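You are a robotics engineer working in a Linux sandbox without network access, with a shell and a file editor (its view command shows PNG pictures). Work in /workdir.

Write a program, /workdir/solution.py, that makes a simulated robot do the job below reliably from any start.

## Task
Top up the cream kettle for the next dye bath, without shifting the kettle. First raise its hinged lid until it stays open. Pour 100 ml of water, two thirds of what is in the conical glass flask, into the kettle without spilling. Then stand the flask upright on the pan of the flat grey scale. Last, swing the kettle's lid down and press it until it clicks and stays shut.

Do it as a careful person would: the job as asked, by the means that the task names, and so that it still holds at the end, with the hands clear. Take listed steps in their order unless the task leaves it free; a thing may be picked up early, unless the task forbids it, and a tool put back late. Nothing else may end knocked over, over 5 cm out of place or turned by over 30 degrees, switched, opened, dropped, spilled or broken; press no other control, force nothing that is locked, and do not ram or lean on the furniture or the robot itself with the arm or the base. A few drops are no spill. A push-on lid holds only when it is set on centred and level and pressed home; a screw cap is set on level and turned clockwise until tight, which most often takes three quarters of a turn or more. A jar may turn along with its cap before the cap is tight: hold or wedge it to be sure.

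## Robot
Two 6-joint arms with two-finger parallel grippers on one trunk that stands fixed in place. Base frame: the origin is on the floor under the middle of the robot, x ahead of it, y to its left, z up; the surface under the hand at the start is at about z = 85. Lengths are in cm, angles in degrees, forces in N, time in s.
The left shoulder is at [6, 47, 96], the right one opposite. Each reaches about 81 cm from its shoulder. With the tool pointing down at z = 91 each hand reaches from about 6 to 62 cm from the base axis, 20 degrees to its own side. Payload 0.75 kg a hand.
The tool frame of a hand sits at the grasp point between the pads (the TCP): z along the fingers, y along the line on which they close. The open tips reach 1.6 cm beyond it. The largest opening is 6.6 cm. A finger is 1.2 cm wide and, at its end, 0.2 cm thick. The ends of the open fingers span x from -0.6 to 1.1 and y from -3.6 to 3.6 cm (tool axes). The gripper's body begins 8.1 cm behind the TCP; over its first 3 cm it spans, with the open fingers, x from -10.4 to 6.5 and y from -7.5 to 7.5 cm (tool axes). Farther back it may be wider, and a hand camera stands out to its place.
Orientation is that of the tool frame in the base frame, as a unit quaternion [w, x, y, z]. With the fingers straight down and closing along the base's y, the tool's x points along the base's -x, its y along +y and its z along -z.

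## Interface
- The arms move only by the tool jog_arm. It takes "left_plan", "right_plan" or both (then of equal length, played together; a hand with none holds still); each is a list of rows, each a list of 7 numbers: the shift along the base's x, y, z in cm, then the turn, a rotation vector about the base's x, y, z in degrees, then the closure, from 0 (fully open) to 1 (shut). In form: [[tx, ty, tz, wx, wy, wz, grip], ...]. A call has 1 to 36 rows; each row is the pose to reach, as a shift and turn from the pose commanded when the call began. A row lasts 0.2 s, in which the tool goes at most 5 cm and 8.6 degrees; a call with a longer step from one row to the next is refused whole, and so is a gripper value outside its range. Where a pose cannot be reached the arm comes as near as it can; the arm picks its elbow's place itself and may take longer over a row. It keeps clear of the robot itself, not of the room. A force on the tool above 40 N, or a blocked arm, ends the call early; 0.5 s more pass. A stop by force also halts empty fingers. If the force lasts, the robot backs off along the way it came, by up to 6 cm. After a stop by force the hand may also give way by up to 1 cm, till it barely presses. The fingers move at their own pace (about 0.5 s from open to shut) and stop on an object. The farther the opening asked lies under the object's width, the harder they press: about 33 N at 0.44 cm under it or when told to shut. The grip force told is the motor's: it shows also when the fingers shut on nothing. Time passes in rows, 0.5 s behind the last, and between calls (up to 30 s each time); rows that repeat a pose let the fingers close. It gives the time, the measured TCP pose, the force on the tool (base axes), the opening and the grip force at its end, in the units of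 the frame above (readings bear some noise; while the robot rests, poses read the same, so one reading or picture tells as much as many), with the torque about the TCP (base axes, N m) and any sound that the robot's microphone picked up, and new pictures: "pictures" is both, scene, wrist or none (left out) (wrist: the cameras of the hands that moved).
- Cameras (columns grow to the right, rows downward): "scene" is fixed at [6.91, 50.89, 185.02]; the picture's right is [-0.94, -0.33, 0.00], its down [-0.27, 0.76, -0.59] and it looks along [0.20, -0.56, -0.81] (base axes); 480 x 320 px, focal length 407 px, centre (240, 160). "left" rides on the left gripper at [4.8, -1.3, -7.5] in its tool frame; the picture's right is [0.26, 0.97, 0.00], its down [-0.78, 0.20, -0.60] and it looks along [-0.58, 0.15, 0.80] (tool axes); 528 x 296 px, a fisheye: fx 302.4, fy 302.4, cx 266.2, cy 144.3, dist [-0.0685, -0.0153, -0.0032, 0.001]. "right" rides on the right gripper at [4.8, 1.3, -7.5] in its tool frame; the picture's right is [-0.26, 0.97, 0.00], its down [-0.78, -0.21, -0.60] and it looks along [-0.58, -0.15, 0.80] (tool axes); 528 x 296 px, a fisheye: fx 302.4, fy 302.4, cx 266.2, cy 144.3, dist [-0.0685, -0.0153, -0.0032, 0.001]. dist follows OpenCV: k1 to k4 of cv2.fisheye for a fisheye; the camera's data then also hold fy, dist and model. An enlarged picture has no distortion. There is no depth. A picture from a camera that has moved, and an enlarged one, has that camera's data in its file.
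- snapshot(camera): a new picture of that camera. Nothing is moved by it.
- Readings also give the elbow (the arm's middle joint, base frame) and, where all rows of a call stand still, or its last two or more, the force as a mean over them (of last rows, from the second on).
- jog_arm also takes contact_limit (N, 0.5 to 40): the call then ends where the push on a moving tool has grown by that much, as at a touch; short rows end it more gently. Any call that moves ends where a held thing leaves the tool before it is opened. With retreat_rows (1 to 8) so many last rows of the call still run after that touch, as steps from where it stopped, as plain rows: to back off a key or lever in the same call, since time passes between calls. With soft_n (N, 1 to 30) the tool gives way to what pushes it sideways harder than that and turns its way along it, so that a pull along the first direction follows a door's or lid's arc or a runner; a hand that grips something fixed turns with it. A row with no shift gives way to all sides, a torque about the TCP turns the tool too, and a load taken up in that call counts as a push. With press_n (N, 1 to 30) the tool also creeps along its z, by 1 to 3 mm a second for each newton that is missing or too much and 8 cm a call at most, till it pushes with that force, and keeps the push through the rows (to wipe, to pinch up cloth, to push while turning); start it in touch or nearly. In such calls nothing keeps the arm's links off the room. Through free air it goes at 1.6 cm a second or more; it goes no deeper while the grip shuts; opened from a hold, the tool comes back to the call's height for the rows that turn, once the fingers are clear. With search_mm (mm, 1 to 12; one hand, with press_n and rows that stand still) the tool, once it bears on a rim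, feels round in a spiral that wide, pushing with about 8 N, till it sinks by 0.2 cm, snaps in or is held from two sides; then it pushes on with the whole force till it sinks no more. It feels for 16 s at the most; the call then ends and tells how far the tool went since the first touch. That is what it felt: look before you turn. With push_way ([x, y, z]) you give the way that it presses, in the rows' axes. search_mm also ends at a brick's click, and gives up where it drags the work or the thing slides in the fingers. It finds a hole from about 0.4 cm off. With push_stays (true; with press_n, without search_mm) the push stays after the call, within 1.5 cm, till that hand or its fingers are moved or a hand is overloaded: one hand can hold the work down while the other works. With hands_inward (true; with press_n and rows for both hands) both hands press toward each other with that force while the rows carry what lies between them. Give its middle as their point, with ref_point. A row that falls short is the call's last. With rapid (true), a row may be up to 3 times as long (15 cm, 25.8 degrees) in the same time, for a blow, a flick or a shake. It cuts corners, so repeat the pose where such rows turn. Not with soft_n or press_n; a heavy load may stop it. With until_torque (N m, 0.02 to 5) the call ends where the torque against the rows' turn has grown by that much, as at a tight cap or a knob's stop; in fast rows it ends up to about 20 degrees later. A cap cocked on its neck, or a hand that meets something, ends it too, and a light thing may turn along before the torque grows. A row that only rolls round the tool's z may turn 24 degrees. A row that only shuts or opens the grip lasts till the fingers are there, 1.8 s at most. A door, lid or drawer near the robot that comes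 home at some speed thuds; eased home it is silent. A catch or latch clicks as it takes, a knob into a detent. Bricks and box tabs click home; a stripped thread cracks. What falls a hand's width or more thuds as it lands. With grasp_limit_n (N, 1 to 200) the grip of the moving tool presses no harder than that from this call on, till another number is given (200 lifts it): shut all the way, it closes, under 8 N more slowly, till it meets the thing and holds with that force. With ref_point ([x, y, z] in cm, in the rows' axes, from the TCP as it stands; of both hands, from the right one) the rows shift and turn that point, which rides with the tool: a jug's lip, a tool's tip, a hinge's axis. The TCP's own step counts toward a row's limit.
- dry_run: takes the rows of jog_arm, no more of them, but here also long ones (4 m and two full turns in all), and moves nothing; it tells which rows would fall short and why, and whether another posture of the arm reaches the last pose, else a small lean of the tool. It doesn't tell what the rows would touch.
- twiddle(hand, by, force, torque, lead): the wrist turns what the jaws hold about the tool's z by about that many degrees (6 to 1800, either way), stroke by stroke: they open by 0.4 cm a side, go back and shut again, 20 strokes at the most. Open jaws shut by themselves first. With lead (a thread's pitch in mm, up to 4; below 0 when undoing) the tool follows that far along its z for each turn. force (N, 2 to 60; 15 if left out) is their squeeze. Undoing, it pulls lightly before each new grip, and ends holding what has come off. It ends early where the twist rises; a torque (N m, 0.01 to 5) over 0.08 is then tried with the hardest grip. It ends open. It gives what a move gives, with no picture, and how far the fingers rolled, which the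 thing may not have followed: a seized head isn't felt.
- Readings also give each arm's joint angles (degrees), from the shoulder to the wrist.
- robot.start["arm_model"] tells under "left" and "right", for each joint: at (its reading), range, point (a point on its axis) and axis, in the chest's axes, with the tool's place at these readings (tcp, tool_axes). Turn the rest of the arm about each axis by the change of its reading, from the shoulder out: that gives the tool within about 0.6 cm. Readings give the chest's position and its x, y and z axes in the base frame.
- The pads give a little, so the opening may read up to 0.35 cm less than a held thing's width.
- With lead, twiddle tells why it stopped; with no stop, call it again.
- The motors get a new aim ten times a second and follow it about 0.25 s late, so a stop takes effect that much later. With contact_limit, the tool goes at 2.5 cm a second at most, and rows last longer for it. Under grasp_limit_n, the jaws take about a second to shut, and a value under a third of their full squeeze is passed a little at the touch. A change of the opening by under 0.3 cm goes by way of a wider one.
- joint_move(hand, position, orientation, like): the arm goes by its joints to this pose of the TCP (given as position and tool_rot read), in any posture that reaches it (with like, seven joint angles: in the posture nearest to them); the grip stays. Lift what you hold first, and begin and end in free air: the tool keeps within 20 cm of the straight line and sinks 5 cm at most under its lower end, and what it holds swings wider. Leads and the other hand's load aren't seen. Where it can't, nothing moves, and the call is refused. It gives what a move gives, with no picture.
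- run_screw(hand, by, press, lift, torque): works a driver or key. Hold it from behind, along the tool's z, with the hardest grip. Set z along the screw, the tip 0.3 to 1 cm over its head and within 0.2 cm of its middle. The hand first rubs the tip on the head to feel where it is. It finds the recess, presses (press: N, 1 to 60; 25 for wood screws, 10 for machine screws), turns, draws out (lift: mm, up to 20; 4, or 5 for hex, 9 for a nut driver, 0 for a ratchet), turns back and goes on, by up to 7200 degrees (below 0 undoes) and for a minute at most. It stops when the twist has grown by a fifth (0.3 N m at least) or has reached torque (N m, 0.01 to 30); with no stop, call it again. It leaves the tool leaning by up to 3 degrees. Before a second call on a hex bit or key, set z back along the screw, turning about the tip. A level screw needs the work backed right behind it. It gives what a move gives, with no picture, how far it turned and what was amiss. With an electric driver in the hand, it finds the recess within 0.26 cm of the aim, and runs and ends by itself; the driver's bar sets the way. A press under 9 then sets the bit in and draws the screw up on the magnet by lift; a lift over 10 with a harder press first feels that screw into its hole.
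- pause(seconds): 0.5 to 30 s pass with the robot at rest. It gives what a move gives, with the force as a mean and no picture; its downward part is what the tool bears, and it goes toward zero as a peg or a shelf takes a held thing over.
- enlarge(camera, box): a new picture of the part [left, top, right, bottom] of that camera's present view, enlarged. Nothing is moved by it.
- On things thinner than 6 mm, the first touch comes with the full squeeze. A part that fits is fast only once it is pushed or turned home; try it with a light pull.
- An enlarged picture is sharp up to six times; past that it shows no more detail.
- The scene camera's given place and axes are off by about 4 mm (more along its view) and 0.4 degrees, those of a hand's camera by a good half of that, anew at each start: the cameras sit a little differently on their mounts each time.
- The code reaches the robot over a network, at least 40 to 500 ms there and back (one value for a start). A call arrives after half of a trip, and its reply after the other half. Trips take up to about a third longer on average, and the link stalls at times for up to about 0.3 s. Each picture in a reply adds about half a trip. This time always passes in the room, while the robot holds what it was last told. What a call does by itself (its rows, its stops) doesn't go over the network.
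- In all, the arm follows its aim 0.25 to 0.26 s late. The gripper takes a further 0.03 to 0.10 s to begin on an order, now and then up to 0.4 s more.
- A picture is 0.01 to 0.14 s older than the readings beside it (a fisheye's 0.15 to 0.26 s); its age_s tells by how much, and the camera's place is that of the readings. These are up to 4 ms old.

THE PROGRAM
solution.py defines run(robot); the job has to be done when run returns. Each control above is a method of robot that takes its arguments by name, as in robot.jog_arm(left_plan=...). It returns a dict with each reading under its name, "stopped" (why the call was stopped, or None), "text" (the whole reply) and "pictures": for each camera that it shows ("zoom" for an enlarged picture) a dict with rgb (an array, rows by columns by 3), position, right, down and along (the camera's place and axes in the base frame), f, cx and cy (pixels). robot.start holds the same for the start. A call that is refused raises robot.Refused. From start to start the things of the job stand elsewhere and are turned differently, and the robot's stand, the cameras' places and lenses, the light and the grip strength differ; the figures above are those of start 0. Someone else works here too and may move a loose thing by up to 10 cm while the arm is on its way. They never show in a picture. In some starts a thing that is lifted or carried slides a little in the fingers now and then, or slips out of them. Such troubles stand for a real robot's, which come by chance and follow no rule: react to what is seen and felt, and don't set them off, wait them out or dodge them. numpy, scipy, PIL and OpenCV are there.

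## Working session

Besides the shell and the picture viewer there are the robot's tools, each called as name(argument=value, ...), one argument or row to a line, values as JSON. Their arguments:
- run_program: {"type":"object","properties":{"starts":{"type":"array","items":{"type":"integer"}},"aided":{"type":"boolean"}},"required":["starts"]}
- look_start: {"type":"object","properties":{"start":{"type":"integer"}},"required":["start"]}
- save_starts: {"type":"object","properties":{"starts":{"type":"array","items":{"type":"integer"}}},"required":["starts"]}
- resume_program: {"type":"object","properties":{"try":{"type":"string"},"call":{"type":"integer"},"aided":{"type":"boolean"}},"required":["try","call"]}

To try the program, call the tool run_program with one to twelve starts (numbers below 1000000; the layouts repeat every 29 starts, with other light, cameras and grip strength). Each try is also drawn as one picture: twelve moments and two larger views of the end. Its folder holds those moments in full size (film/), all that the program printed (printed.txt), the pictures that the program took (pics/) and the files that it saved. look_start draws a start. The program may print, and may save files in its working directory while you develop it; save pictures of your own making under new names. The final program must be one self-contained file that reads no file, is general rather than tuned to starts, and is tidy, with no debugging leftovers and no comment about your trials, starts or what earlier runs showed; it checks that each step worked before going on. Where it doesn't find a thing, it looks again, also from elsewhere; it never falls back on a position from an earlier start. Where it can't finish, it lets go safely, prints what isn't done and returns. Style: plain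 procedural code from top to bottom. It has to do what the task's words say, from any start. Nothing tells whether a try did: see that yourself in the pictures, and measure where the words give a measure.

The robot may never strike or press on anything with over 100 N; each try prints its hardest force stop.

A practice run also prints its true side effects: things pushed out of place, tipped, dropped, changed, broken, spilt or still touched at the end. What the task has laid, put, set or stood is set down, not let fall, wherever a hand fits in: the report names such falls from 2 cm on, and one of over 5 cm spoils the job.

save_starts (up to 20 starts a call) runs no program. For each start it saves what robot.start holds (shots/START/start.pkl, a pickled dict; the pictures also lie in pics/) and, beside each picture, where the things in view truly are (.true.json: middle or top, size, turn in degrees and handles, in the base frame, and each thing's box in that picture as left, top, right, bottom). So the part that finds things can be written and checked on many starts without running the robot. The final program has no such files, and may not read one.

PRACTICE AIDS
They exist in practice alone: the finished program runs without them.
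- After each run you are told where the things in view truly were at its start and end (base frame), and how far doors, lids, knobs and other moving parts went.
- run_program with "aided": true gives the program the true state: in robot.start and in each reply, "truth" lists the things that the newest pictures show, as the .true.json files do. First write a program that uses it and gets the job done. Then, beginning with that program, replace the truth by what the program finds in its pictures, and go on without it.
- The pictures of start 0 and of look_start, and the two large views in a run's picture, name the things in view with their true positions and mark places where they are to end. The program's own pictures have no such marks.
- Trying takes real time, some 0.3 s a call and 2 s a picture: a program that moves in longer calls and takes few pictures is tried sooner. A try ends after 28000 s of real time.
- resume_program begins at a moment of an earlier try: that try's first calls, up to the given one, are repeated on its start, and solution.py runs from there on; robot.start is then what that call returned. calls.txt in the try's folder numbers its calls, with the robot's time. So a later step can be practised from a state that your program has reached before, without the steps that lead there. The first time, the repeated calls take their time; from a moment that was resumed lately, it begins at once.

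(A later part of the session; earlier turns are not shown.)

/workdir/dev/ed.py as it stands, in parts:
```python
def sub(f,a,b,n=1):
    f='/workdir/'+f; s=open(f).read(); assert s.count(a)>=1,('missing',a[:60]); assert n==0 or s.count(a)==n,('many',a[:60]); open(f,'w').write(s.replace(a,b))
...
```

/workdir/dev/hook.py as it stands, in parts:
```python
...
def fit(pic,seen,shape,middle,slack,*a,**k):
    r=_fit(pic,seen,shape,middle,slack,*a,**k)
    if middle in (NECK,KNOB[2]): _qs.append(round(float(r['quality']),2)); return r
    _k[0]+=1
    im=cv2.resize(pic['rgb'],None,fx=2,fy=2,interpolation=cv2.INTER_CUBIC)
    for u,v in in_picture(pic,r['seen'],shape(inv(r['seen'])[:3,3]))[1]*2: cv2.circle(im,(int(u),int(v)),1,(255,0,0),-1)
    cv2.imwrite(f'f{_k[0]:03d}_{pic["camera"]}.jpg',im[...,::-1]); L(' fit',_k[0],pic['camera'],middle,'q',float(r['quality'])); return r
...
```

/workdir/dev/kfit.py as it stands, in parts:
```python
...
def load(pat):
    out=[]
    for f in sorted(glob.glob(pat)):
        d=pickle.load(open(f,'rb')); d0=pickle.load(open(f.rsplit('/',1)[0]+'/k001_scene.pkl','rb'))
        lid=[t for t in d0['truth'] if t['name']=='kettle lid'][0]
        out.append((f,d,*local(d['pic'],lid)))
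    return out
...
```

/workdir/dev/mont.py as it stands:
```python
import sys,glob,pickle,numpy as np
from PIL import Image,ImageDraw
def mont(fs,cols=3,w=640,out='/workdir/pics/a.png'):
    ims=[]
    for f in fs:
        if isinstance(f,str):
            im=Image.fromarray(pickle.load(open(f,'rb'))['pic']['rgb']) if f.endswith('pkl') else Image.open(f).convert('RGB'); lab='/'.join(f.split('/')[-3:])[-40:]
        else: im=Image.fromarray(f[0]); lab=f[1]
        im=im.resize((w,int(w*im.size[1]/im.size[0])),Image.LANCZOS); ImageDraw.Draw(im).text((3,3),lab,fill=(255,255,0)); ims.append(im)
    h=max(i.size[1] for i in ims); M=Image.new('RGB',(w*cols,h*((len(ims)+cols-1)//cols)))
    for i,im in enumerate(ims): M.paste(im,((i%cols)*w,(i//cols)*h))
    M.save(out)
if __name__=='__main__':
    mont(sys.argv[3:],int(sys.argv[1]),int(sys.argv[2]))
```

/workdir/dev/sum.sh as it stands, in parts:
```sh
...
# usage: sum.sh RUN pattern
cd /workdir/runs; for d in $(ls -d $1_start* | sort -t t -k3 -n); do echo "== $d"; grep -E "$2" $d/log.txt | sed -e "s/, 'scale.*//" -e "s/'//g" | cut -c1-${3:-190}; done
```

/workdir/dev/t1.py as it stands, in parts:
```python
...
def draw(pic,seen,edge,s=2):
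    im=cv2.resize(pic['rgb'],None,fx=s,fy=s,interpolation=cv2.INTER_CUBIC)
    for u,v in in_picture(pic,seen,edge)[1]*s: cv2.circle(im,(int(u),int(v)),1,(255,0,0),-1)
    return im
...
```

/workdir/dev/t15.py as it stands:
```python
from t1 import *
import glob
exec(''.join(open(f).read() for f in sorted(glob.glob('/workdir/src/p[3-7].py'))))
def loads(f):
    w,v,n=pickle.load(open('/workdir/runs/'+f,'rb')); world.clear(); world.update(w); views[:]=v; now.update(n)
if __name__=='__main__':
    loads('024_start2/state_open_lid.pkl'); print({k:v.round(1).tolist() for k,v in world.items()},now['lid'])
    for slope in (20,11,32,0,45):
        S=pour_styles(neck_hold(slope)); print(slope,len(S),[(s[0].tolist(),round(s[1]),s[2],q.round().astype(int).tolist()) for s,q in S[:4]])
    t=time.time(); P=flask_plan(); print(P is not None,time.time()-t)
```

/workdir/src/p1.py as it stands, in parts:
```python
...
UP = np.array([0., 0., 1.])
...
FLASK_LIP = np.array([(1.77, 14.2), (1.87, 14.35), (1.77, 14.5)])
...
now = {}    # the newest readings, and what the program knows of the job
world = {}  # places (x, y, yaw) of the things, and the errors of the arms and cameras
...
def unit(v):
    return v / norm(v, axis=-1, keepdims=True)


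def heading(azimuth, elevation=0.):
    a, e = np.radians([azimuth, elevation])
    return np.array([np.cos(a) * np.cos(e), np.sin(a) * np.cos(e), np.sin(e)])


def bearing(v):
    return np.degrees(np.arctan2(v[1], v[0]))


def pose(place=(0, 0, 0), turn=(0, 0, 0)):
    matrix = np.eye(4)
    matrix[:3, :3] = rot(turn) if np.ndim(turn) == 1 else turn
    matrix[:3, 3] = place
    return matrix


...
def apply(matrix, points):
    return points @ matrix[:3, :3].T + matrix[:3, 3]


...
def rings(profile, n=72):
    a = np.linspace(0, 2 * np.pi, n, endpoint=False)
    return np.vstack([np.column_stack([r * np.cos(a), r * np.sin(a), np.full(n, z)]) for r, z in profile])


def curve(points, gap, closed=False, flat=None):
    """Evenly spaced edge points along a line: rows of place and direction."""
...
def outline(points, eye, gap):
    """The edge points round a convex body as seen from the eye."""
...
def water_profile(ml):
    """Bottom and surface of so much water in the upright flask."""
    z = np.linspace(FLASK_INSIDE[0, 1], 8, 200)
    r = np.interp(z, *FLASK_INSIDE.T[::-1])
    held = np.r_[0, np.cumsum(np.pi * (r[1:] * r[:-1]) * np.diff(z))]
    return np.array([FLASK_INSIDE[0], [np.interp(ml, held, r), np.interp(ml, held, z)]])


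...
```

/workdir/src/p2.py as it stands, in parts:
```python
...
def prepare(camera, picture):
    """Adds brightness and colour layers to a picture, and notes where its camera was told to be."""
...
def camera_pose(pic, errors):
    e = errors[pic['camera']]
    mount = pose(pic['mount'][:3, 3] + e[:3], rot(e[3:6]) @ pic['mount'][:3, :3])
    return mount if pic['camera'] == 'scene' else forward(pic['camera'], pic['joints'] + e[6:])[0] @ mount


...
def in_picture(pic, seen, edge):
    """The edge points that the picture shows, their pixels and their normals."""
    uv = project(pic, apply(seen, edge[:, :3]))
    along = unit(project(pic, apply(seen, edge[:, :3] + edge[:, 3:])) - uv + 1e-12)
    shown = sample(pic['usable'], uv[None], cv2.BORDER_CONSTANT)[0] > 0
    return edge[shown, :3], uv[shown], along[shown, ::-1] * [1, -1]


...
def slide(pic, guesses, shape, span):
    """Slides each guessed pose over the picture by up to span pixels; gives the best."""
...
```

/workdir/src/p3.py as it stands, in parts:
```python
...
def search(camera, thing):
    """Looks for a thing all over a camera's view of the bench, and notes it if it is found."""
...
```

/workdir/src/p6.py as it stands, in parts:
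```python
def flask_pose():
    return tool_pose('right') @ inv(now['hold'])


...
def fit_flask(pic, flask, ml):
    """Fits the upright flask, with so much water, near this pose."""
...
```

View /workdir/pics/a.png

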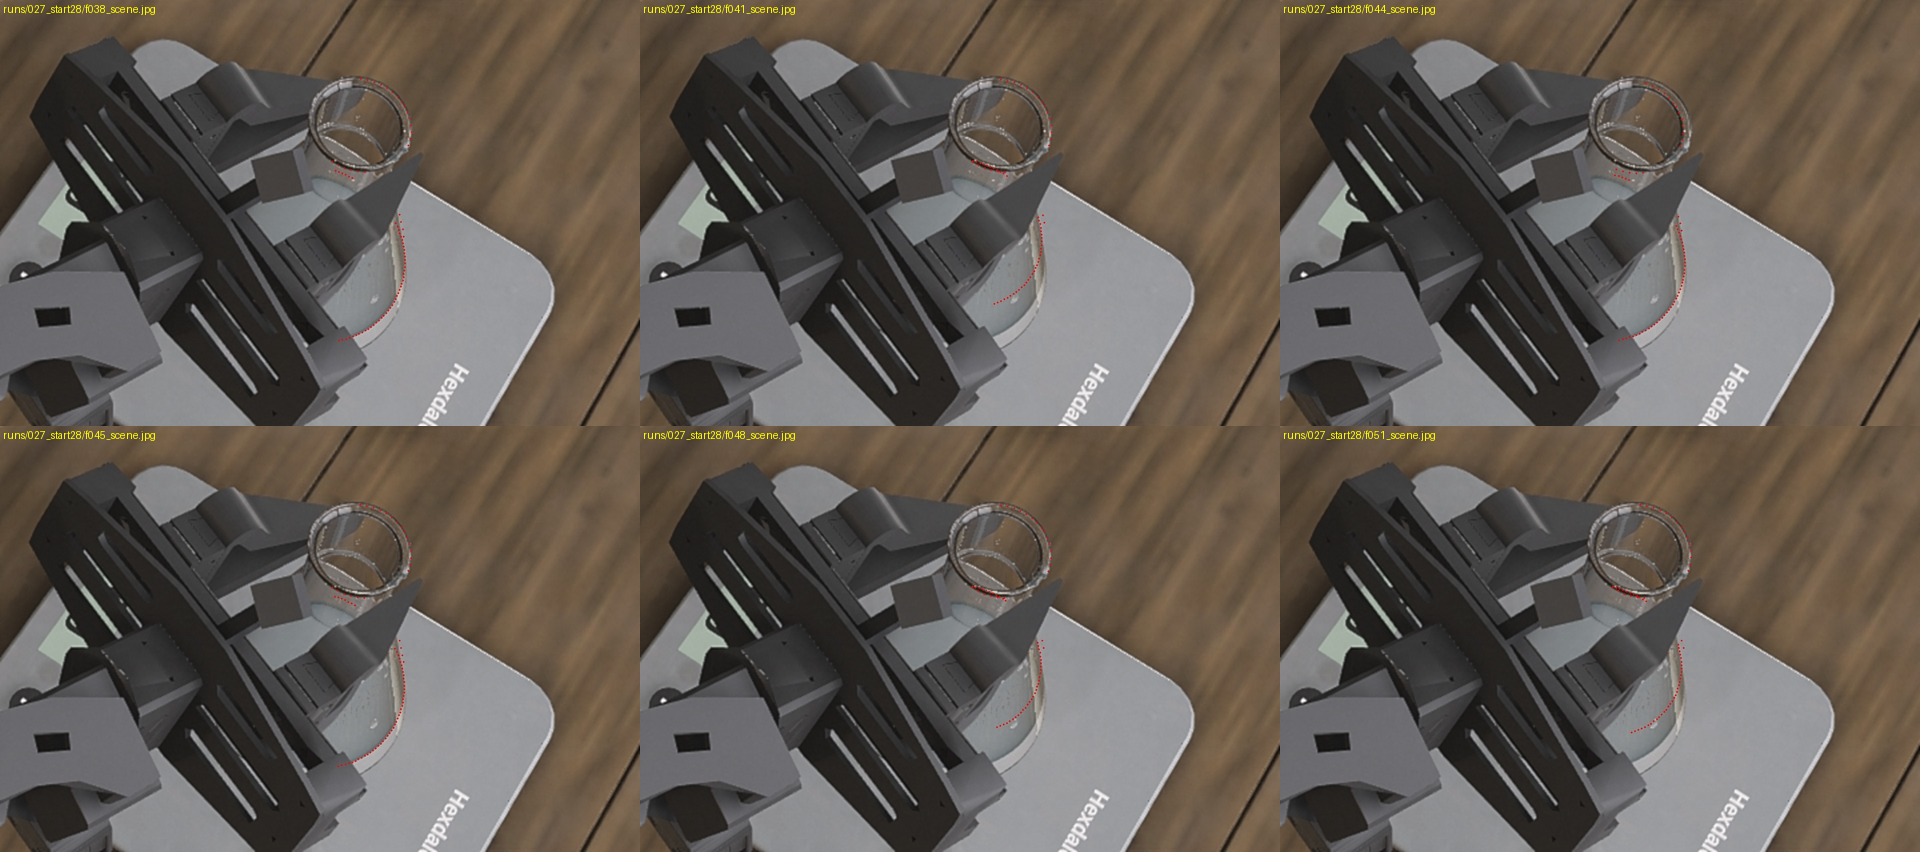

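```bash
cd /workdir && cat > dev/t40.py <<'E'
import re,glob,numpy as np
rows=[]
for f in sorted(glob.glob('/workdir/runs/02[0-9]_start*/log.txt')):
    for l in open(f):
        m=re.search(r'call (\d+) (\w+) (\w+) (\d+) q (\[.*?\]) F (\[.*?\]) w (\S+)',l)
        if m: rows.append((f.split('/')[-2],m[2],m[3],eval(m[5]),np.linalg.norm(eval(m[6])),float(m[7]),'stopped in' in l))
for lo in range(15,120,5):
    r=[x for x in rows if lo<=x[3][2]<lo+5]
    if r:
        F=np.array([x[4] for x in r]); w=max(r,key=lambda x:x[4]); print(lo,len(r),np.round(np.percentile(F,[50,90,100]),1),w[0],w[2],w[3],w[5],sum(x[6] for x in r))
E
python3 dev/t40.py; for d in runs/02[5-7]_start*; do echo -n "$d "; grep -o '<< gauge [0-9.None]*' $d/log.txt | awk '{printf "%s ",$3}'; echo; done
```

```text
15 1 [7.9 7.9 7.9] 023_start2 right [70, 64, 19, 54, -72, 63] 4.6 0
20 6 [30.2 33.6 34.3] 025_start2 right [65, 63, 24, -63, 34, -117] 4.6 0
25 43 [25.6 33.  35.4] 023_start2 right [66, 58, 26, 12, -42, 16] 4.6 0
30 52 [28.1 33.6 34.6] 022_start12 right [81, 55, 34, -64, 52, -108] 4.59 1
35 60 [24.2 30.1 33. ] 025_start16 right [73, 43, 36, 107, -52, 5] 3.21 0
40 43 [25.8 29.2 30.7] 026_start12 right [75, 41, 40, 111, -42, 3] 3.16 0
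45 70 [22.1 26.8 29.3] 024_start0 right [53, 50, 45, 98, 25, -12] 3.2 0
50 102 [21.6 25.6 29. ] 024_start3 right [70, 43, 53, 102, -55, 21] 3.15 0
55 115 [20.9 26.  28.2] 024_start2 right [57, 47, 57, -142, 25, 34] 2.32 0
60 153 [18.6 22.7 24.5] 027_start21 right [33, 37, 61, 85, 54, 89] 3.06 0
65 168 [17.5 21.6 24.1] 026_start8 right [55, 38, 66, -104, -24, -80] 2.29 0
70 204 [ 9.4 19.2 25.4] 025_start19 left [-64, 35, 70, 75, 81, -95] 2.34 0
75 396 [ 8.1 18.2 23.6] 025_start16 right [68, 30, 77, -112, 32, 15] 2.33 0
80 410 [ 1.7 16.5 23. ] 024_start4 left [-41, 29, 80, -74, 78, 102] 2.31 0
85 224 [12.9 17.5 21.8] 027_start27 right [34, 25, 87, -89, -22, -96] 2.89 0
90 239 [11.4 16.7 19.8] 025_start6 left [-37, 18, 94, -82, 64, 102] 2.33 0
95 287 [12.1 15.9 18.7] 027_start27 right [28, 22, 98, -80, -33, -112] 6.55 0
100 250 [12.2 15.6 19.6] 024_start3 right [48, 16, 104, 81, -31, 114] 3.15 0
105 283 [10.2 15.  20. ] 027_start28 left [-34, 8, 107, -86, 52, -72] 2.33 0
110 256 [11.6 14.8 17.8] 026_start12 right [45, 15, 111, 41, -32, 146] 3.16 0
115 155 [10.8 15.  20.3] 025_start13 left [-55, -3, 118, 99, 31, -110] 2.33 0
runs/025_start12 
runs/025_start13 
runs/025_start16 
runs/025_start17 
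runs/025_start19 
runs/025_start2 
runs/025_start6 
runs/025_start7 
runs/026_start10 54.76 54.9 54.06 59.89 59.88 59.87 
runs/026_start11 56.18 55.36 56.29 49.68 49.42 49.77 52.32 51.21 51.23 
runs/026_start12 56.69 57.46 55.52 48.55 47.56 47.66 51.04 51.21 51.1 
runs/026_start7 58.0 56.95 56.51 50.02 51.69 50.26 54.68 56.76 54.66 
runs/026_start8 57.95 58.0 57.86 52.25 53.3 53.21 56.28 55.33 56.26 
runs/026_start9 44.85 45.72 45.0 62.59 66.16 62.68 
runs/027_start14 59.02 58.54 59.27 49.7 50.1 49.39 
runs/027_start15 
runs/027_start18 49.87 49.77 49.76 
runs/027_start20 55.48 54.4 52.66 
runs/027_start21 69.94 71.25 70.76 43.08 42.93 41.55 
runs/027_start22 57.18 56.72 57.05 49.6 49.17 50.5 
runs/027_start23 57.74 57.74 57.88 43.16 17.49 44.76 
runs/027_start24 55.82 56.95 57.42 51.39 51.37 50.08 
runs/027_start25 53.08 53.96 53.12 
runs/027_start26 49.93 50.15 51.25 
runs/027_start27 50.77 50.77 47.76 
runs/027_start28 62.29 125.48 55.81 68.38 97.37 135.71 74.82 84.94 72.09 18.73 43.92 147.27 
```

```bash
cd /workdir && ls dev; cat dev/t33.py; for s in 25 27 21; do grep -E "HOLD|<< gauge|<< pour " runs/027_start$s/log.txt | sed -E "s/\[[0-9., ]*\] \{'lid.*'flask'/ /; s/'scale.*//" | cut -c1-170; echo; done
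```

```text
K.pkl
b.sh
boxes.py
e1.py
e2.py
e3.py
e4.py
e5.py
ed.py
ffit.py
hook.py
kcal.py
kfit.py
kshape.py
lib.py
mont.py
pick.py
plan.py
rep.sh
sum.sh
t1.py
t10.py
t11.py
t12.py
t13.py
t14.py
t15.py
t16.py
t17.py
t18.py
t19.py
t2.py
t20.py
t21.py
t22.py
t23.py
t24.py
t25.py
t26.py
t27.py
t28.py
t29.py
t3.py
t30.py
t31.py
t32.py
t33.py
t34.py
t35.py
t4.py
t40.py
t5.py
t6.py
t7.py
t8.py
t9.py
vis.py
x1.py
x2.py
x3.py
x4.py
x5.py
x6.py
x7.py
x8.py
x9.py
from t15 import *
R=pickle.load(open('/tmp/R.pkl','rb')); rng=np.random.default_rng(0)
def layout(rng):
    sc=R[rng.integers(29),:2]; 
    k=np.r_[sc+[rng.uniform(-15,1),rng.uniform(20,32)],rng.uniform(-180,180)]
    while True:
        f=np.r_[sc+[rng.uniform(-18,-2),rng.uniform(-27,-15)],0]
        if (abs(f[:2]-sc)>[16,14]).any(): break
    return dict(kettle=k,flask=f,scale=np.r_[sc,0])
def hidden(P,eye,h):
    c=np.r_[P['scale'][:2]+[1.8,0],86.8+h]
    pts=np.array([c+4.2*heading(bearing(eye-c)+a)+.5*UP for a in range(-35,36,5)])
    K=inv(standing(P['kettle'])); p=apply(K,pts); e=apply(K,eye)
    rays=p[:,None]+unit(e-p)[:,None]*np.arange(1,60,.4)[:,None]
    q=rays.reshape(-1,3); g=np.minimum(kettle_gap(q,82),norm(q-[-6.3,0,17.7],axis=1)-2.)
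    return (g.reshape(len(p),-1).min(1)<0).mean()
if __name__=='__main__':
    for s in range(29):
        P=dict(scale=R[s,:2],kettle=R[s,2:5]+np.r_[R[s,:2],0]); v=[hidden(P,R[s,7:],h) for h in (0,2.5,5,10)]
        if max(v)>0: print(s,np.round(v,2))
    V=np.array([[hidden(P,e,h) for h in (0,2.5,5,10)] for _ in range(1500) for P,e in [(layout(rng),R[rng.integers(29),7:])]])
    print((V>.05).mean(0),(V>.4).mean(0))
[132.8] HOLD [-0.06, -0.0, -0.18, 0.0, 0.0, 0.0] slope 20.37 pose [38.16, -31.08, 99.09] 0.4
[139.7] HOLD [-0.05, -0.0, -0.05, 0.0, 0.0, 0.0] slope 21.37 pose [28.05, -1.05, 107.4] 0.85
[145.3] HOLD [-0.02, 0.0, 0.2, 0.0, 0.0, 0.0] slope 22.23 pose [26.96, 13.49, 108.97] 61.09
[167.4] << pour 92.59  : [27.5, -1.5, 108.2, 3.0], 
[167.4] HOLD [-0.33, -0.0, -0.17, 0.0, 0.0, 0.0] slope 22.95 pose [27.87, -1.65, 107.39] 0.93
[180.1] << gauge 53.08  {'lid': 81.8, 'kettle': [36.9, 13.6, -3.0], 'flask': [50.7, -14.8, 100.0, 3.0], 
[182.6] << gauge 53.96  {'lid': 81.8, 'kettle': [36.9, 13.6, -3.0], 'flask': [50.7, -14.8, 100.0, 3.0], 
[185.1] << gauge 53.12  {'lid': 81.8, 'kettle': [36.9, 13.6, -3.0], 'flask': [50.7, -14.8, 100.0, 3.0], 
[185.1] HOLD [-0.61, 0.0, 0.75, 0.0, 0.0, 0.0] slope 24.24 pose [50.82, -15.7, 100.05] 1.63
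[189.7] HOLD [-0.54, 0.0, 0.82, 0.0, 0.0, 0.0] slope 25.35 pose [50.96, -15.68, 98.81] 0.41

[101.3] HOLD [-0.41, -0.0, -0.36, 0.0, 0.0, 0.0] slope 20.13 pose [35.5, -27.74, 98.7] 0.33
[109.6] HOLD [-0.43, -0.0, -1.22, 0.0, 0.0, 0.0] slope 20.78 pose [28.66, -1.41, 109.61] 0.67
[114.0] HOLD [-0.77, -0.0, -0.5, 0.0, 0.0, 0.0] slope 21.04 pose [29.92, 12.74, 112.21] 61.44
[133.3] << pour 92.41  : [28.9, -1.8, 110.7, 2.0], 
[133.3] HOLD [-1.15, -0.0, -1.1, 0.0, 0.0, 0.0] slope 21.18 pose [28.42, -1.67, 110.02] 0.49
[146.7] << gauge 50.77  {'lid': 81.8, 'kettle': [38.7, 12.6, 29.0], 'flask': [51.0, -9.5, 100.6, 4.0], 
[148.4] << gauge 50.77  {'lid': 81.8, 'kettle': [38.7, 12.6, 29.0], 'flask': [51.0, -9.5, 100.7, 4.0], 
[150.1] << gauge 47.76  {'lid': 81.8, 'kettle': [38.7, 12.6, 29.0], 'flask': [51.0, -9.5, 100.8, 4.0], 
[150.1] HOLD [-1.1, -0.0, -0.35, 0.0, 0.0, 0.0] slope 22.71 pose [50.89, -9.8, 100.6] 2.55
[152.8] HOLD [-1.8, -0.0, -0.45, 0.0, 0.0, 0.0] slope 22.98 pose [50.17, -10.87, 99.02] 0.51

[114.2] HOLD [-0.19, 0.0, 0.14, 0.0, 0.0, 0.0] slope 11.06 pose [32.36, -30.95, 99.19] 0.27
[121.0] HOLD [-0.08, -0.0, 0.01, 0.0, 0.0, 0.0] slope 11.48 pose [45.91, -1.21, 108.16] 0.69
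[125.8] HOLD [-0.26, -0.0, 0.04, 0.0, 0.0, 0.0] slope 11.23 pose [47.77, 11.82, 113.12] 61.47
[146.2] << pour 92.0  : [46.4, -0.8, 109.5, 1.0], 
[146.2] HOLD [-0.51, 0.0, 0.73, 0.0, 0.0, 0.0] slope 11.49 pose [46.21, -1.38, 109.42] 0.65
[155.0] << gauge 69.94  {'lid': 81.8, 'kettle': [38.4, 14.7, -151.0], 'flask': [45.8, -14.9, 99.3, 1.0], 
[156.9] << gauge 71.25  {'lid': 81.8, 'kettle': [38.4, 14.7, -151.0], 'flask': [45.8, -14.9, 99.3, 1.0], 
[158.7] << gauge 70.76  {'lid': 81.8, 'kettle': [38.4, 14.7, -151.0], 'flask': [45.8, -14.9, 99.3, 1.0], 
[158.7] HOLD [-0.45, -0.0, 0.83, 0.0, 0.0, 0.0] slope 10.29 pose [45.57, -15.41, 99.26] 1.29
[163.0] HOLD [-0.45, -0.0, 0.87, 0.0, 0.0, 0.0] slope 10.12 pose [45.85, -1.37, 108.76] 0.55
[167.7] HOLD [-0.33, -0.0, 0.72, 0.0, 0.0, 0.0] slope 10.01 pose [48.13, 12.09, 113.11] 61.3
[190.6] << pour 94.73  : [46.4, -1.0, 109.0, 1.0], 
[190.6] HOLD [-0.47, -0.0, 0.84, 0.0, 0.0, 0.0] slope 8.88 pose [46.14, -1.47, 108.88] 1.58
[199.8] << gauge 43.08  {'lid': 81.8, 'kettle': [38.4, 14.7, -151.0], 'flask': [46.0, -14.8, 99.2, 1.0], 
[201.8] << gauge 42.93  {'lid': 81.8, 'kettle': [38.4, 14.7, -151.0], 'flask': [46.0, -14.7, 99.2, 1.0], 
[203.8] << gauge 41.55  {'lid': 81.8, 'kettle': [38.4, 14.7, -151.0], 'flask': [46.0, -14.7, 99.2, 1.0], 
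[203.8] HOLD [-0.47, -0.0, 0.81, 0.0, 0.0, 0.0] slope 8.81 pose [45.83, -15.29, 99.09] 0.07
[207.9] HOLD [-0.62, -0.0, 0.97, 0.0, 0.0, 0.0] slope 8.66 pose [45.76, -15.56, 99.28] 0.56
```

```bash
cd /workdir && head -30 dev/t15.py; cat dev/t35.py; cat dev/ed.py; cat dev/b.sh
```

```text
from t1 import *
import glob
exec(''.join(open(f).read() for f in sorted(glob.glob('/workdir/src/p[3-7].py'))))
def loads(f):
    w,v,n=pickle.load(open('/workdir/runs/'+f,'rb')); world.clear(); world.update(w); views[:]=v; now.update(n)
if __name__=='__main__':
    loads('024_start2/state_open_lid.pkl'); print({k:v.round(1).tolist() for k,v in world.items()},now['lid'])
    for slope in (20,11,32,0,45):
        S=pour_styles(neck_hold(slope)); print(slope,len(S),[(s[0].tolist(),round(s[1]),s[2],q.round().astype(int).tolist()) for s,q in S[:4]])
    t=time.time(); P=flask_plan(); print(P is not None,time.time()-t)
from t33 import *
reset(); world['kettle']=np.array([48,12,-18.])
for hand,azs in (('left',range(60,181,20)),('right',range(-120,-50,15))):
  for az in azs:
    slope=18; turn = axes(-heading(az, slope), heading(az + 90)); hold = pose(KNOB - .1 * UP - turn @ [.25, 0, .7], turn)
    line=f'{hand} {az}'
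    for a,t in ((0,drawn_back(on_knob(hold,0))),(0,on_knob(hold,0)),(40,on_knob(hold,40)),(82,on_knob(hold,82)),(82,drawn_back(on_knob(hold,82)))):
        Q=inverse(hand,t)
        line+=' | '+(f"{Q[0].round().astype(int).tolist()} {clearance(hand,Q[0],4.6,a,at='kettle'):.1f}".replace(', ',',') if Q else 'far')
    print(line)
def sub(f,a,b,n=1):
    f='/workdir/'+f; s=open(f).read(); assert s.count(a)>=1,('missing',a[:60]); assert n==0 or s.count(a)==n,('many',a[:60]); open(f,'w').write(s.replace(a,b))
def cut(f,a,b,new):
    f='/workdir/'+f; s=open(f).read(); i=s.index(a); j=s.index(b,i+1) if b else len(s); open(f,'w').write(s[:i]+new+s[j:])
#!/bin/bash
cd /workdir; cat src/p[0-9].py dev/hook.py "$@" > solution.py; python3 -c "import ast;ast.parse(open('solution.py').read())"
```

```bash
cd /workdir && cat dev/t1.py | head -20; cat > dev/t41.py <<'E'
from t15 import *
import re
DISP={'027':{14:175,18:175,20:180,21:166,22:175,23:170,24:177,25:182,26:178,27:182}}
def gauge_pics(d):
    """[(pkl, logged value)] groups"""
    out=[];n=None
    for l in open(d+'/log.txt'):
        if m:=re.search(r' call (\d+) pause',l): n=int(m[1])
        if m:=re.search(r'<< gauge (\S+)',l): out.append((f'{d}/k{n+1:03d}_scene.pkl',m[1]))
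    return out
def loadk(f):
    k=pickle.load(open(f,'rb')); world.clear(); world.update(k['world']); now.update(k['now']); pic=k['pic']
    u=pic['usable']; pic=prepare(pic['camera'],pic); pic['usable']=u; return pic
if __name__=='__main__':
    ims=[]
    for s,g in DISP['027'].items():
        G=gauge_pics(f'/workdir/runs/027_start{s}')[-3:]
        pic=loadk(G[1][0]); cam=camera_pose(pic,world)
        f=fit_flask(pic,flask_pose(),g-125); F=cam@f['seen']; near=heading(bearing(inv(f['seen'])[:3,3]))
        tr=[t for t in now['truth'] if t['name']=='conical flask'][0]
        print(s,g-125,[x[1] for x in G],'q',round(f['quality'],2),'fit axis',np.degrees(F[:2,2]).round(1),'model axis',np.degrees(flask_pose()[:2,2]).round(1),'true tilt',tr['tilt'],'near az',round(bearing(near)),'elev',round(np.degrees(np.arcsin(unit(cam[:3,3]-F[:3,3])[2]))))
        im=cv2.resize(pic['rgb'],None,fx=2,fy=2,interpolation=cv2.INTER_CUBIC); cv2.imwrite(f'/tmp/g{s}.png',im[:,240:720,::-1])
    print(tr)
E
cd dev; python3 t41.py; cd ..; python3 dev/mont.py 5 384 /tmp/g{14,18,20,21,22,23,24,25,26,27}.png
```

```text
import sys,json,pickle,time; sys.path.insert(0,'/workdir/dev')
exec(open('/workdir/src/p1.py').read()+open('/workdir/src/p2.py').read())
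def truth_places(things):
    T={t['name']:t for t in things}; o={}
    if 'kettle lid' in T:
        c=np.array(T['kettle lid']['centre']); o['kettle']=np.r_[c[:2],bearing(np.array(T['kettle lid']['pivot'])-c)]
    if 'conical flask' in T: o['flask']=np.r_[T['conical flask']['centre'][:2],0]
    if 'yarn scale pan' in T: o['scale']=np.r_[np.array(T['yarn scale pan']['top'][:2])-[1.8,0],0]
    return o
def reset():
    world.clear(); views.clear(); world.update(scene=np.zeros(6),left=np.zeros(12),right=np.zeros(12)); now.update(lid=0.,ml=150.)
def draw(pic,seen,edge,s=2):
    im=cv2.resize(pic['rgb'],None,fx=s,fy=s,interpolation=cv2.INTER_CUBIC)
    for u,v in in_picture(pic,seen,edge)[1]*s: cv2.circle(im,(int(u),int(v)),1,(255,0,0),-1)
    return im
if __name__=='__main__':
  for s in range(40):
    reset(); d=pickle.load(open(f'/workdir/shots/{s}/start.pkl','rb')); now.update(d)
    P=truth_places(json.load(open(f'/workdir/shots/{s}/pics/000_scene.true.json'))['things']); pic=prepare('scene',d['pictures']['scene']); line=f'{s}'
    for th in P:
14 50 ['49.7', '50.1', '49.39'] q 0.57 fit axis [-0.3 -2. ] model axis [-0.3 -0.6] true tilt 2 near az 87 elev 50
18 50 ['49.87', '49.77', '49.76'] q 0.5 fit axis [-0.3 -1. ] model axis [-0.2 -0.3] true tilt 1 near az 63 elev 40
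20 55 ['55.48', '54.4', '52.66'] q 0.55 fit axis [-1.5  0.7] model axis [-0.1  0.6] true tilt 1 near az -51 elev 54
21 41 ['43.08', '42.93', '41.55'] q 0.55 fit axis [-0.6 -0.9] model axis [-0.1 -0.1] true tilt 1 near az -97 elev 50
22 50 ['49.6', '49.17', '50.5'] q 0.52 fit axis [-0.7 -0.5] model axis [-0.1 -0.1] true tilt 1 near az 28 elev 59
23 45 ['43.16', '17.49', '44.76'] q 0.53 fit axis [ 0.5 -1.9] model axis [0.6 0.1] true tilt 1 near az -15 elev 46
24 52 ['51.39', '51.37', '50.08'] q 0.5 fit axis [ 0.3 -1.1] model axis [0. 0.] true tilt 6 near az 80 elev 52
25 57 ['53.08', '53.96', '53.12'] q 0.45 fit axis [-0.6  0.2] model axis [-0.7  0.5] true tilt 3 near az 20 elev 38
26 53 ['49.93', '50.15', '51.25'] q 0.53 fit axis [1.1 0.2] model axis [ 0.1 -0. ] true tilt 1 near az 37 elev 58
27 57 ['50.77', '50.77', '47.76'] q 0.49 fit axis [-1.7 -1.6] model axis [-0.7 -0.6] true tilt 4 near az -36 elev 59
{'name': 'conical flask', 'centre': [51.0, -9.5, 100.7], 'size': [8.4, 8.4, 14.5], 'yaw': -26.0, 'tilt': 4, 'foot_top_z': [93.1, 108.3]}
```

View /workdir/pics/a.png

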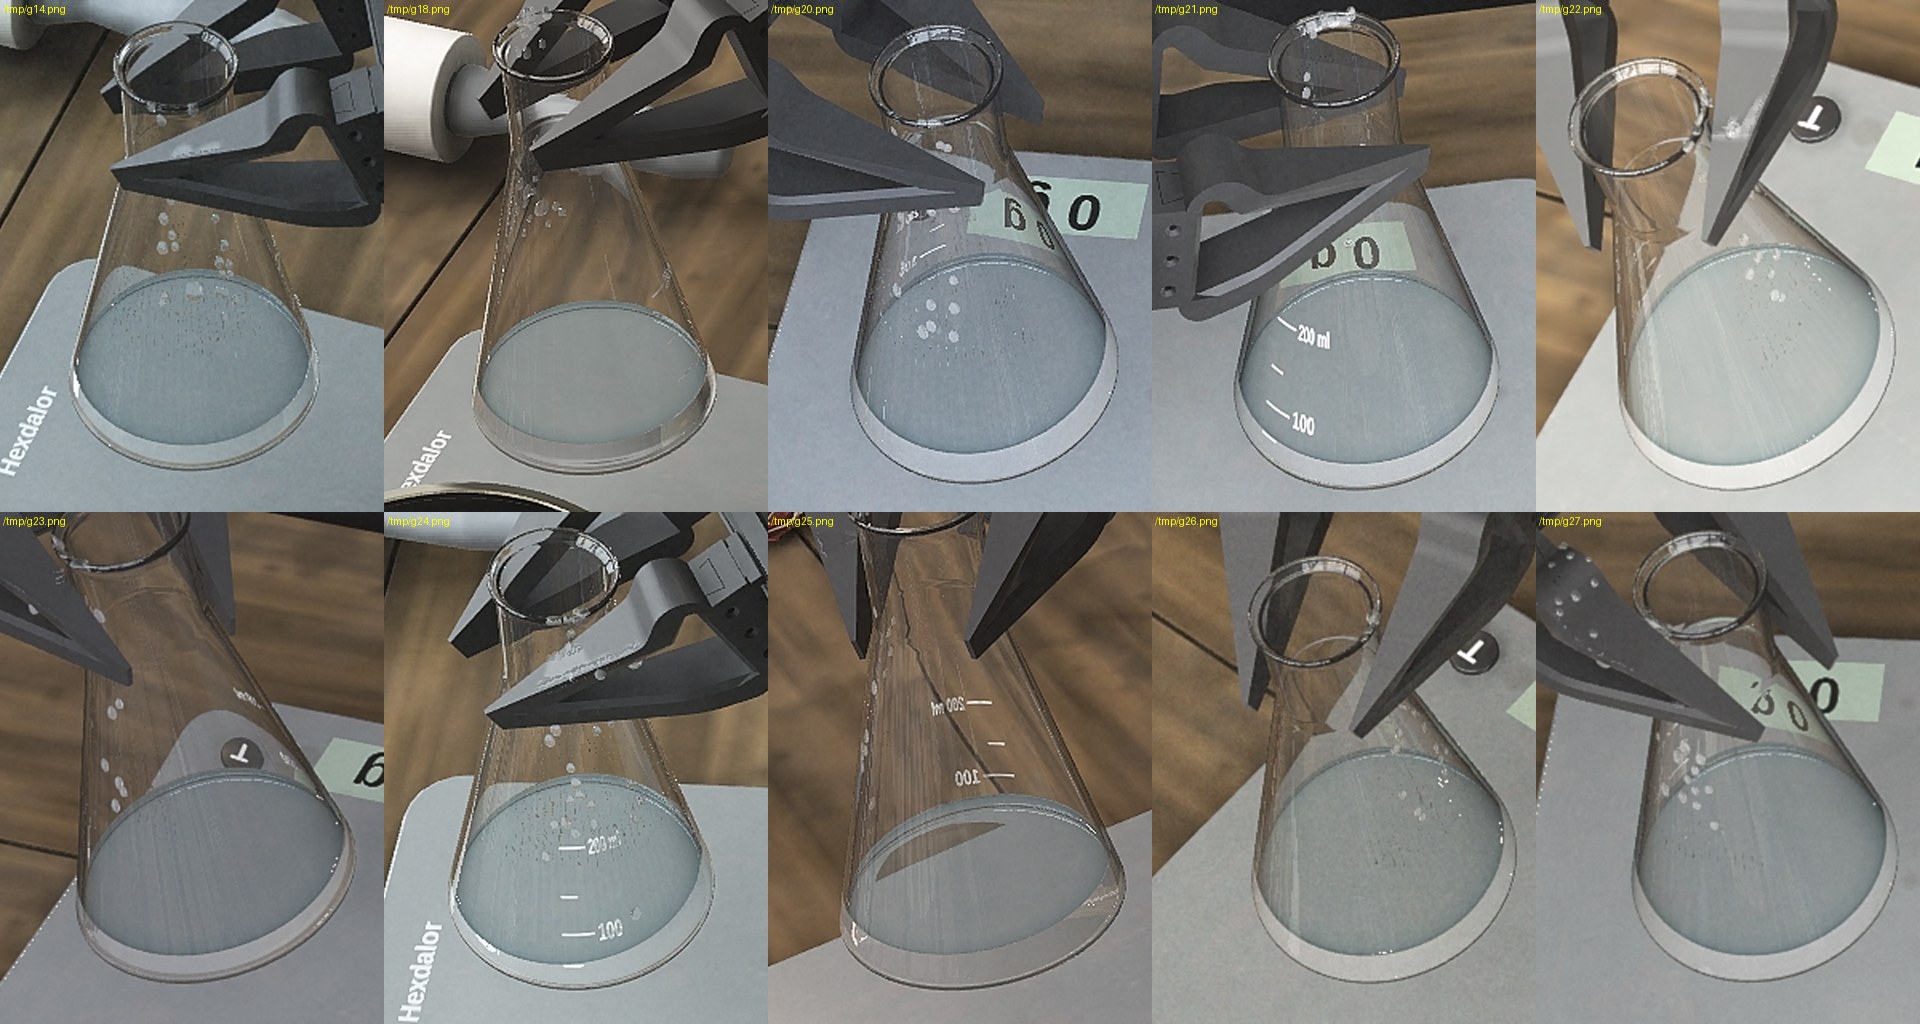

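```bash
cd /workdir && cat > dev/t42.py <<'E'
from t41 import *
def sighted(pic, place, shape, span=30):
    camera = camera_pose(pic, world)
    found = fit(pic, slide(pic, [inv(camera) @ pose(place)], shape, span), shape, 0, [.5, .5, .5, .01, .01, .01])
    sight = camera[:3, :3] @ found['seen'][:3, 3]
    return camera[:3, 3] + sight * (place[2] - camera[2, 3]) / sight[2], found
if __name__=='__main__':
  ims=[]
  for d in sorted(glob.glob('/workdir/runs/02[67]_start*')):
    G=gauge_pics(d)
    if not G or d.endswith('28'): continue
    for j in range(1,len(G),3):
        pic=loadk(G[j][0]); ml=float(G[j-1][1]); bare=prepare('scene',pic)
        tr=[t for t in now['truth'] if t['name']=='conical flask'][0]
        r,level=water_profile(ml)[1]; F=flask_pose()
        ws=lambda eye: curve(rings([(r,0)]),.15,True)
        ls=lambda eye: np.vstack([outline(rings(FLASK_LIP-[0,14.35]),eye,.1),curve(rings([(1.5,.1)]),.15,True)])
        w,fw=sighted(pic,apply(F,level*UP),ws,40)
        l,fl=sighted(bare,apply(F,14.35*UP),ls,30)
        t=np.degrees(F[:3,:3].T@(l-w)/(14.35-level))[:2]
        print(d[-11:],ml,'q',round(fw['quality'],2),round(fl['quality'],2),'tilt in flask frame',t.round(1),'world',np.degrees((l-w)[:2]/13.2).round(1),'true',tr['tilt'])
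        if j==len(G)-2:
            im=draw(bare,fl['seen'],ls(inv(fl['seen'])[:3,3]))
            for u,v in in_picture(pic,fw['seen'],ws(0))[1]*2: cv2.circle(im,(int(u),int(v)),1,(255,0,0),-1)
            cv2.imwrite(f'/tmp/h{len(ims):02d}.png',im[:,240:720,::-1]); ims.append(1)
E
cd dev; python3 t42.py; cd ..; python3 dev/mont.py 6 320 /tmp/h[01]*.png
```

```text
026_start10 54.76 q 0.42 0.48 tilt in flask frame [-0.3 -0. ] world [-0.2 -0.7] true 0Traceback (most recent call last):
    m, n = a.shape[-2:]
    ^^^^
ValueError: not enough values to unpack (expected 2, got 0)

During handling of the above exception, another exception occurred:

Traceback (most recent call last):
  File "/workdir/dev/t42.py", line 15, in <module>
    r,level=water_profile(ml)[1]; F=flask_pose()
                                    ~~~~~~~~~~^^
  File "<string>", line 642, in flask_pose
numpy.linalg.LinAlgError: 0-dimensional array given. Array must be at least two-dimensional
Traceback (most recent call last):
  File "/workdir/dev/mont.py", line 14, in <module>
    mont(sys.argv[3:],int(sys.argv[1]),int(sys.argv[2]))
    ~~~~^^^^^^^^^^^^^^^^^^^^^^^^^^^^^^^^^^^^^^^^^^^^^^^^
  File "/workdir/dev/mont.py", line 7, in mont
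    im=Image.fromarray(pickle.load(open(f,'rb'))['pic']['rgb']) if f.endswith('pkl') else Image.open(f).convert('RGB'); lab='/'.join(f.split('/')[-3:])[-40:]
                                                                                          ~~~~~~~~~~^^^
FileNotFoundError: [Errno 2] No such file or directory: '/tmp/h[01]*.png'
```

View /workdir/pics/a.png

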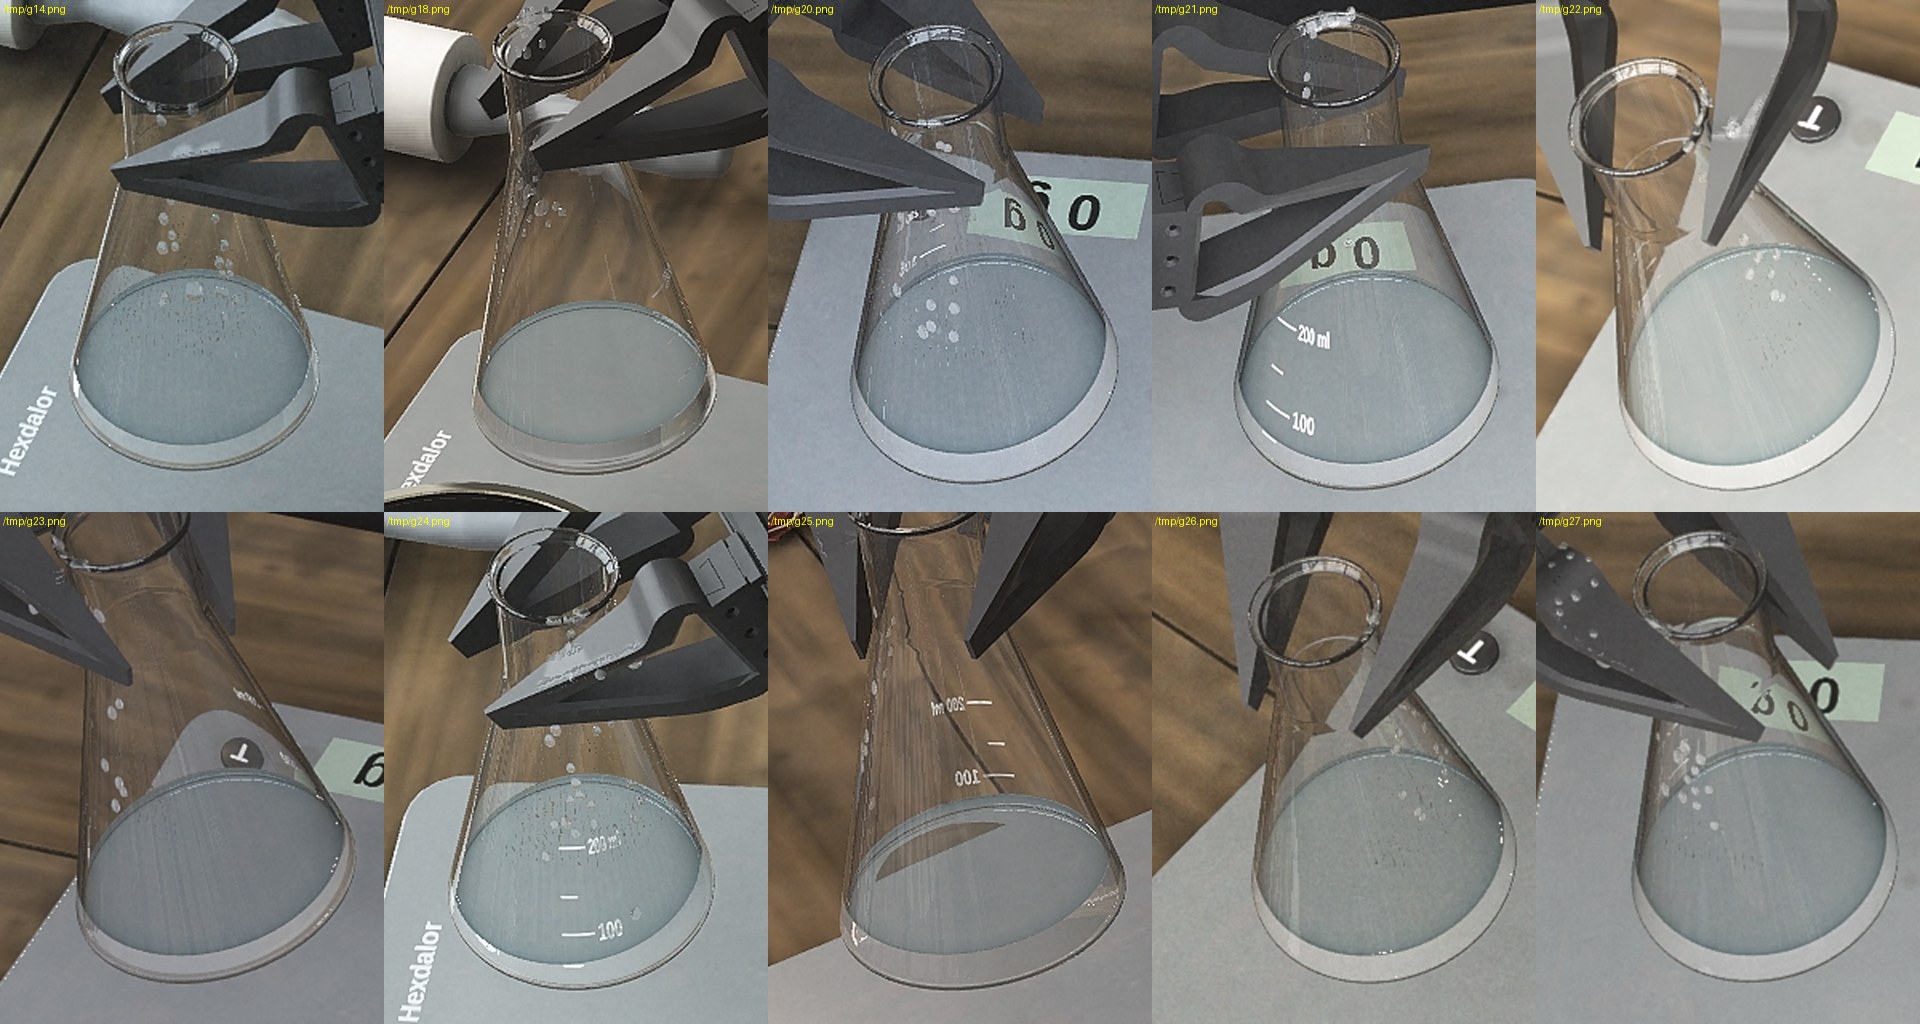

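```bash
cd /workdir/dev && python3 - <<'E'
from ed import *
sub('dev/t41.py',"    return out\ndef loadk","    return [g for g in out if pickle.load(open(g[0],'rb'))['now']['hold'] is not None]\ndef loadk")
E
python3 t42.py && cd .. && python3 dev/mont.py 6 320 /tmp/h[01]*.png
```

```text
026_start10 54.76 q 0.42 0.48 tilt in flask frame [-0.3 -0. ] world [-0.2 -0.7] true 0
026_start11 56.18 q 0.55 0.54 tilt in flask frame [0.  0.6] world [-0.7  0.2] true 1
026_start11 49.68 q 0.55 0.53 tilt in flask frame [0.1 0.5] world [0.  0.2] true 0
026_start12 56.69 q 0.49 0.46 tilt in flask frame [-0.8  0.5] world [-1.2  0.3] true 1
026_start12 48.55 q 0.48 0.49 tilt in flask frame [-0.2  0.5] world [-0.6  0.3] true 1
/026_start7 58.0 q 0.53 0.57 tilt in flask frame [ 1.2 -0.7] world [1.  0.1] true 1
/026_start7 50.02 q 0.55 0.59 tilt in flask frame [ 0.1 -0.6] world [-0.2  0.2] true 1
/026_start8 57.95 q 0.52 0.49 tilt in flask frame [-1.  -0.6] world [-1.1 -1. ] true 1
/026_start8 52.25 q 0.5 0.51 tilt in flask frame [-0.7 -0.8] world [-0.7 -1.1] true 0
/026_start9 44.85 q 0.46 0.47 tilt in flask frame [-3.3  0.6] world [-2.1 -2.7] true 4
027_start14 59.02 q 0.5 0.53 tilt in flask frame [-0.7 -1.4] world [ 0.7 -1.8] true 2
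027_start14 49.7 q 0.53 0.51 tilt in flask frame [-0.9 -1.5] world [-0.4 -2.3] true 2
027_start18 49.87 q 0.46 0.55 tilt in flask frame [-0.3 -2.2] world [ 1.4 -1.7] true 1
027_start20 55.48 q 0.51 0.5 tilt in flask frame [-0.4  0.7] world [-0.9  0.5] true 1
027_start21 69.94 q 0.49 0.52 tilt in flask frame [1.2 0.2] world [-0.4  1.2] true 1
027_start21 43.08 q 0.51 0.54 tilt in flask frame [-0.5  0.1] world [-0.1 -0.6] true 1
027_start22 57.18 q 0.56 0.51 tilt in flask frame [-1.2 -0.7] world [-1.3 -0.3] true 1
027_start22 49.6 q 0.55 0.51 tilt in flask frame [-0.8 -0.6] world [-0.6 -0.9] true 1
027_start23 57.74 q 0.47 0.45 tilt in flask frame [-0.6  0.4] world [-0.9 -0.8] true 0
027_start23 43.16 q 0.47 0.49 tilt in flask frame [-3.9  0.7] world [-2.2 -2.7] true 1
027_start24 55.82 q 0.54 0.55 tilt in flask frame [-2.4 -0.9] world [-2.1 -1.1] true 2
027_start24 51.39 q 0.55 0.54 tilt in flask frame [-6.2 -0. ] world [-5.2 -3.2] true 6
027_start25 53.08 q 0.48 0.44 tilt in flask frame [-5.8  0.3] world [-4.3 -3.9] true 3
027_start26 49.93 q 0.55 0.5 tilt in flask frame [ 0.6 -0.4] world [ 0.8 -0.3] true 1
027_start27 50.77 q 0.57 0.5 tilt in flask frame [-2.9  0.1] world [-2.5 -2.9] true 4
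```

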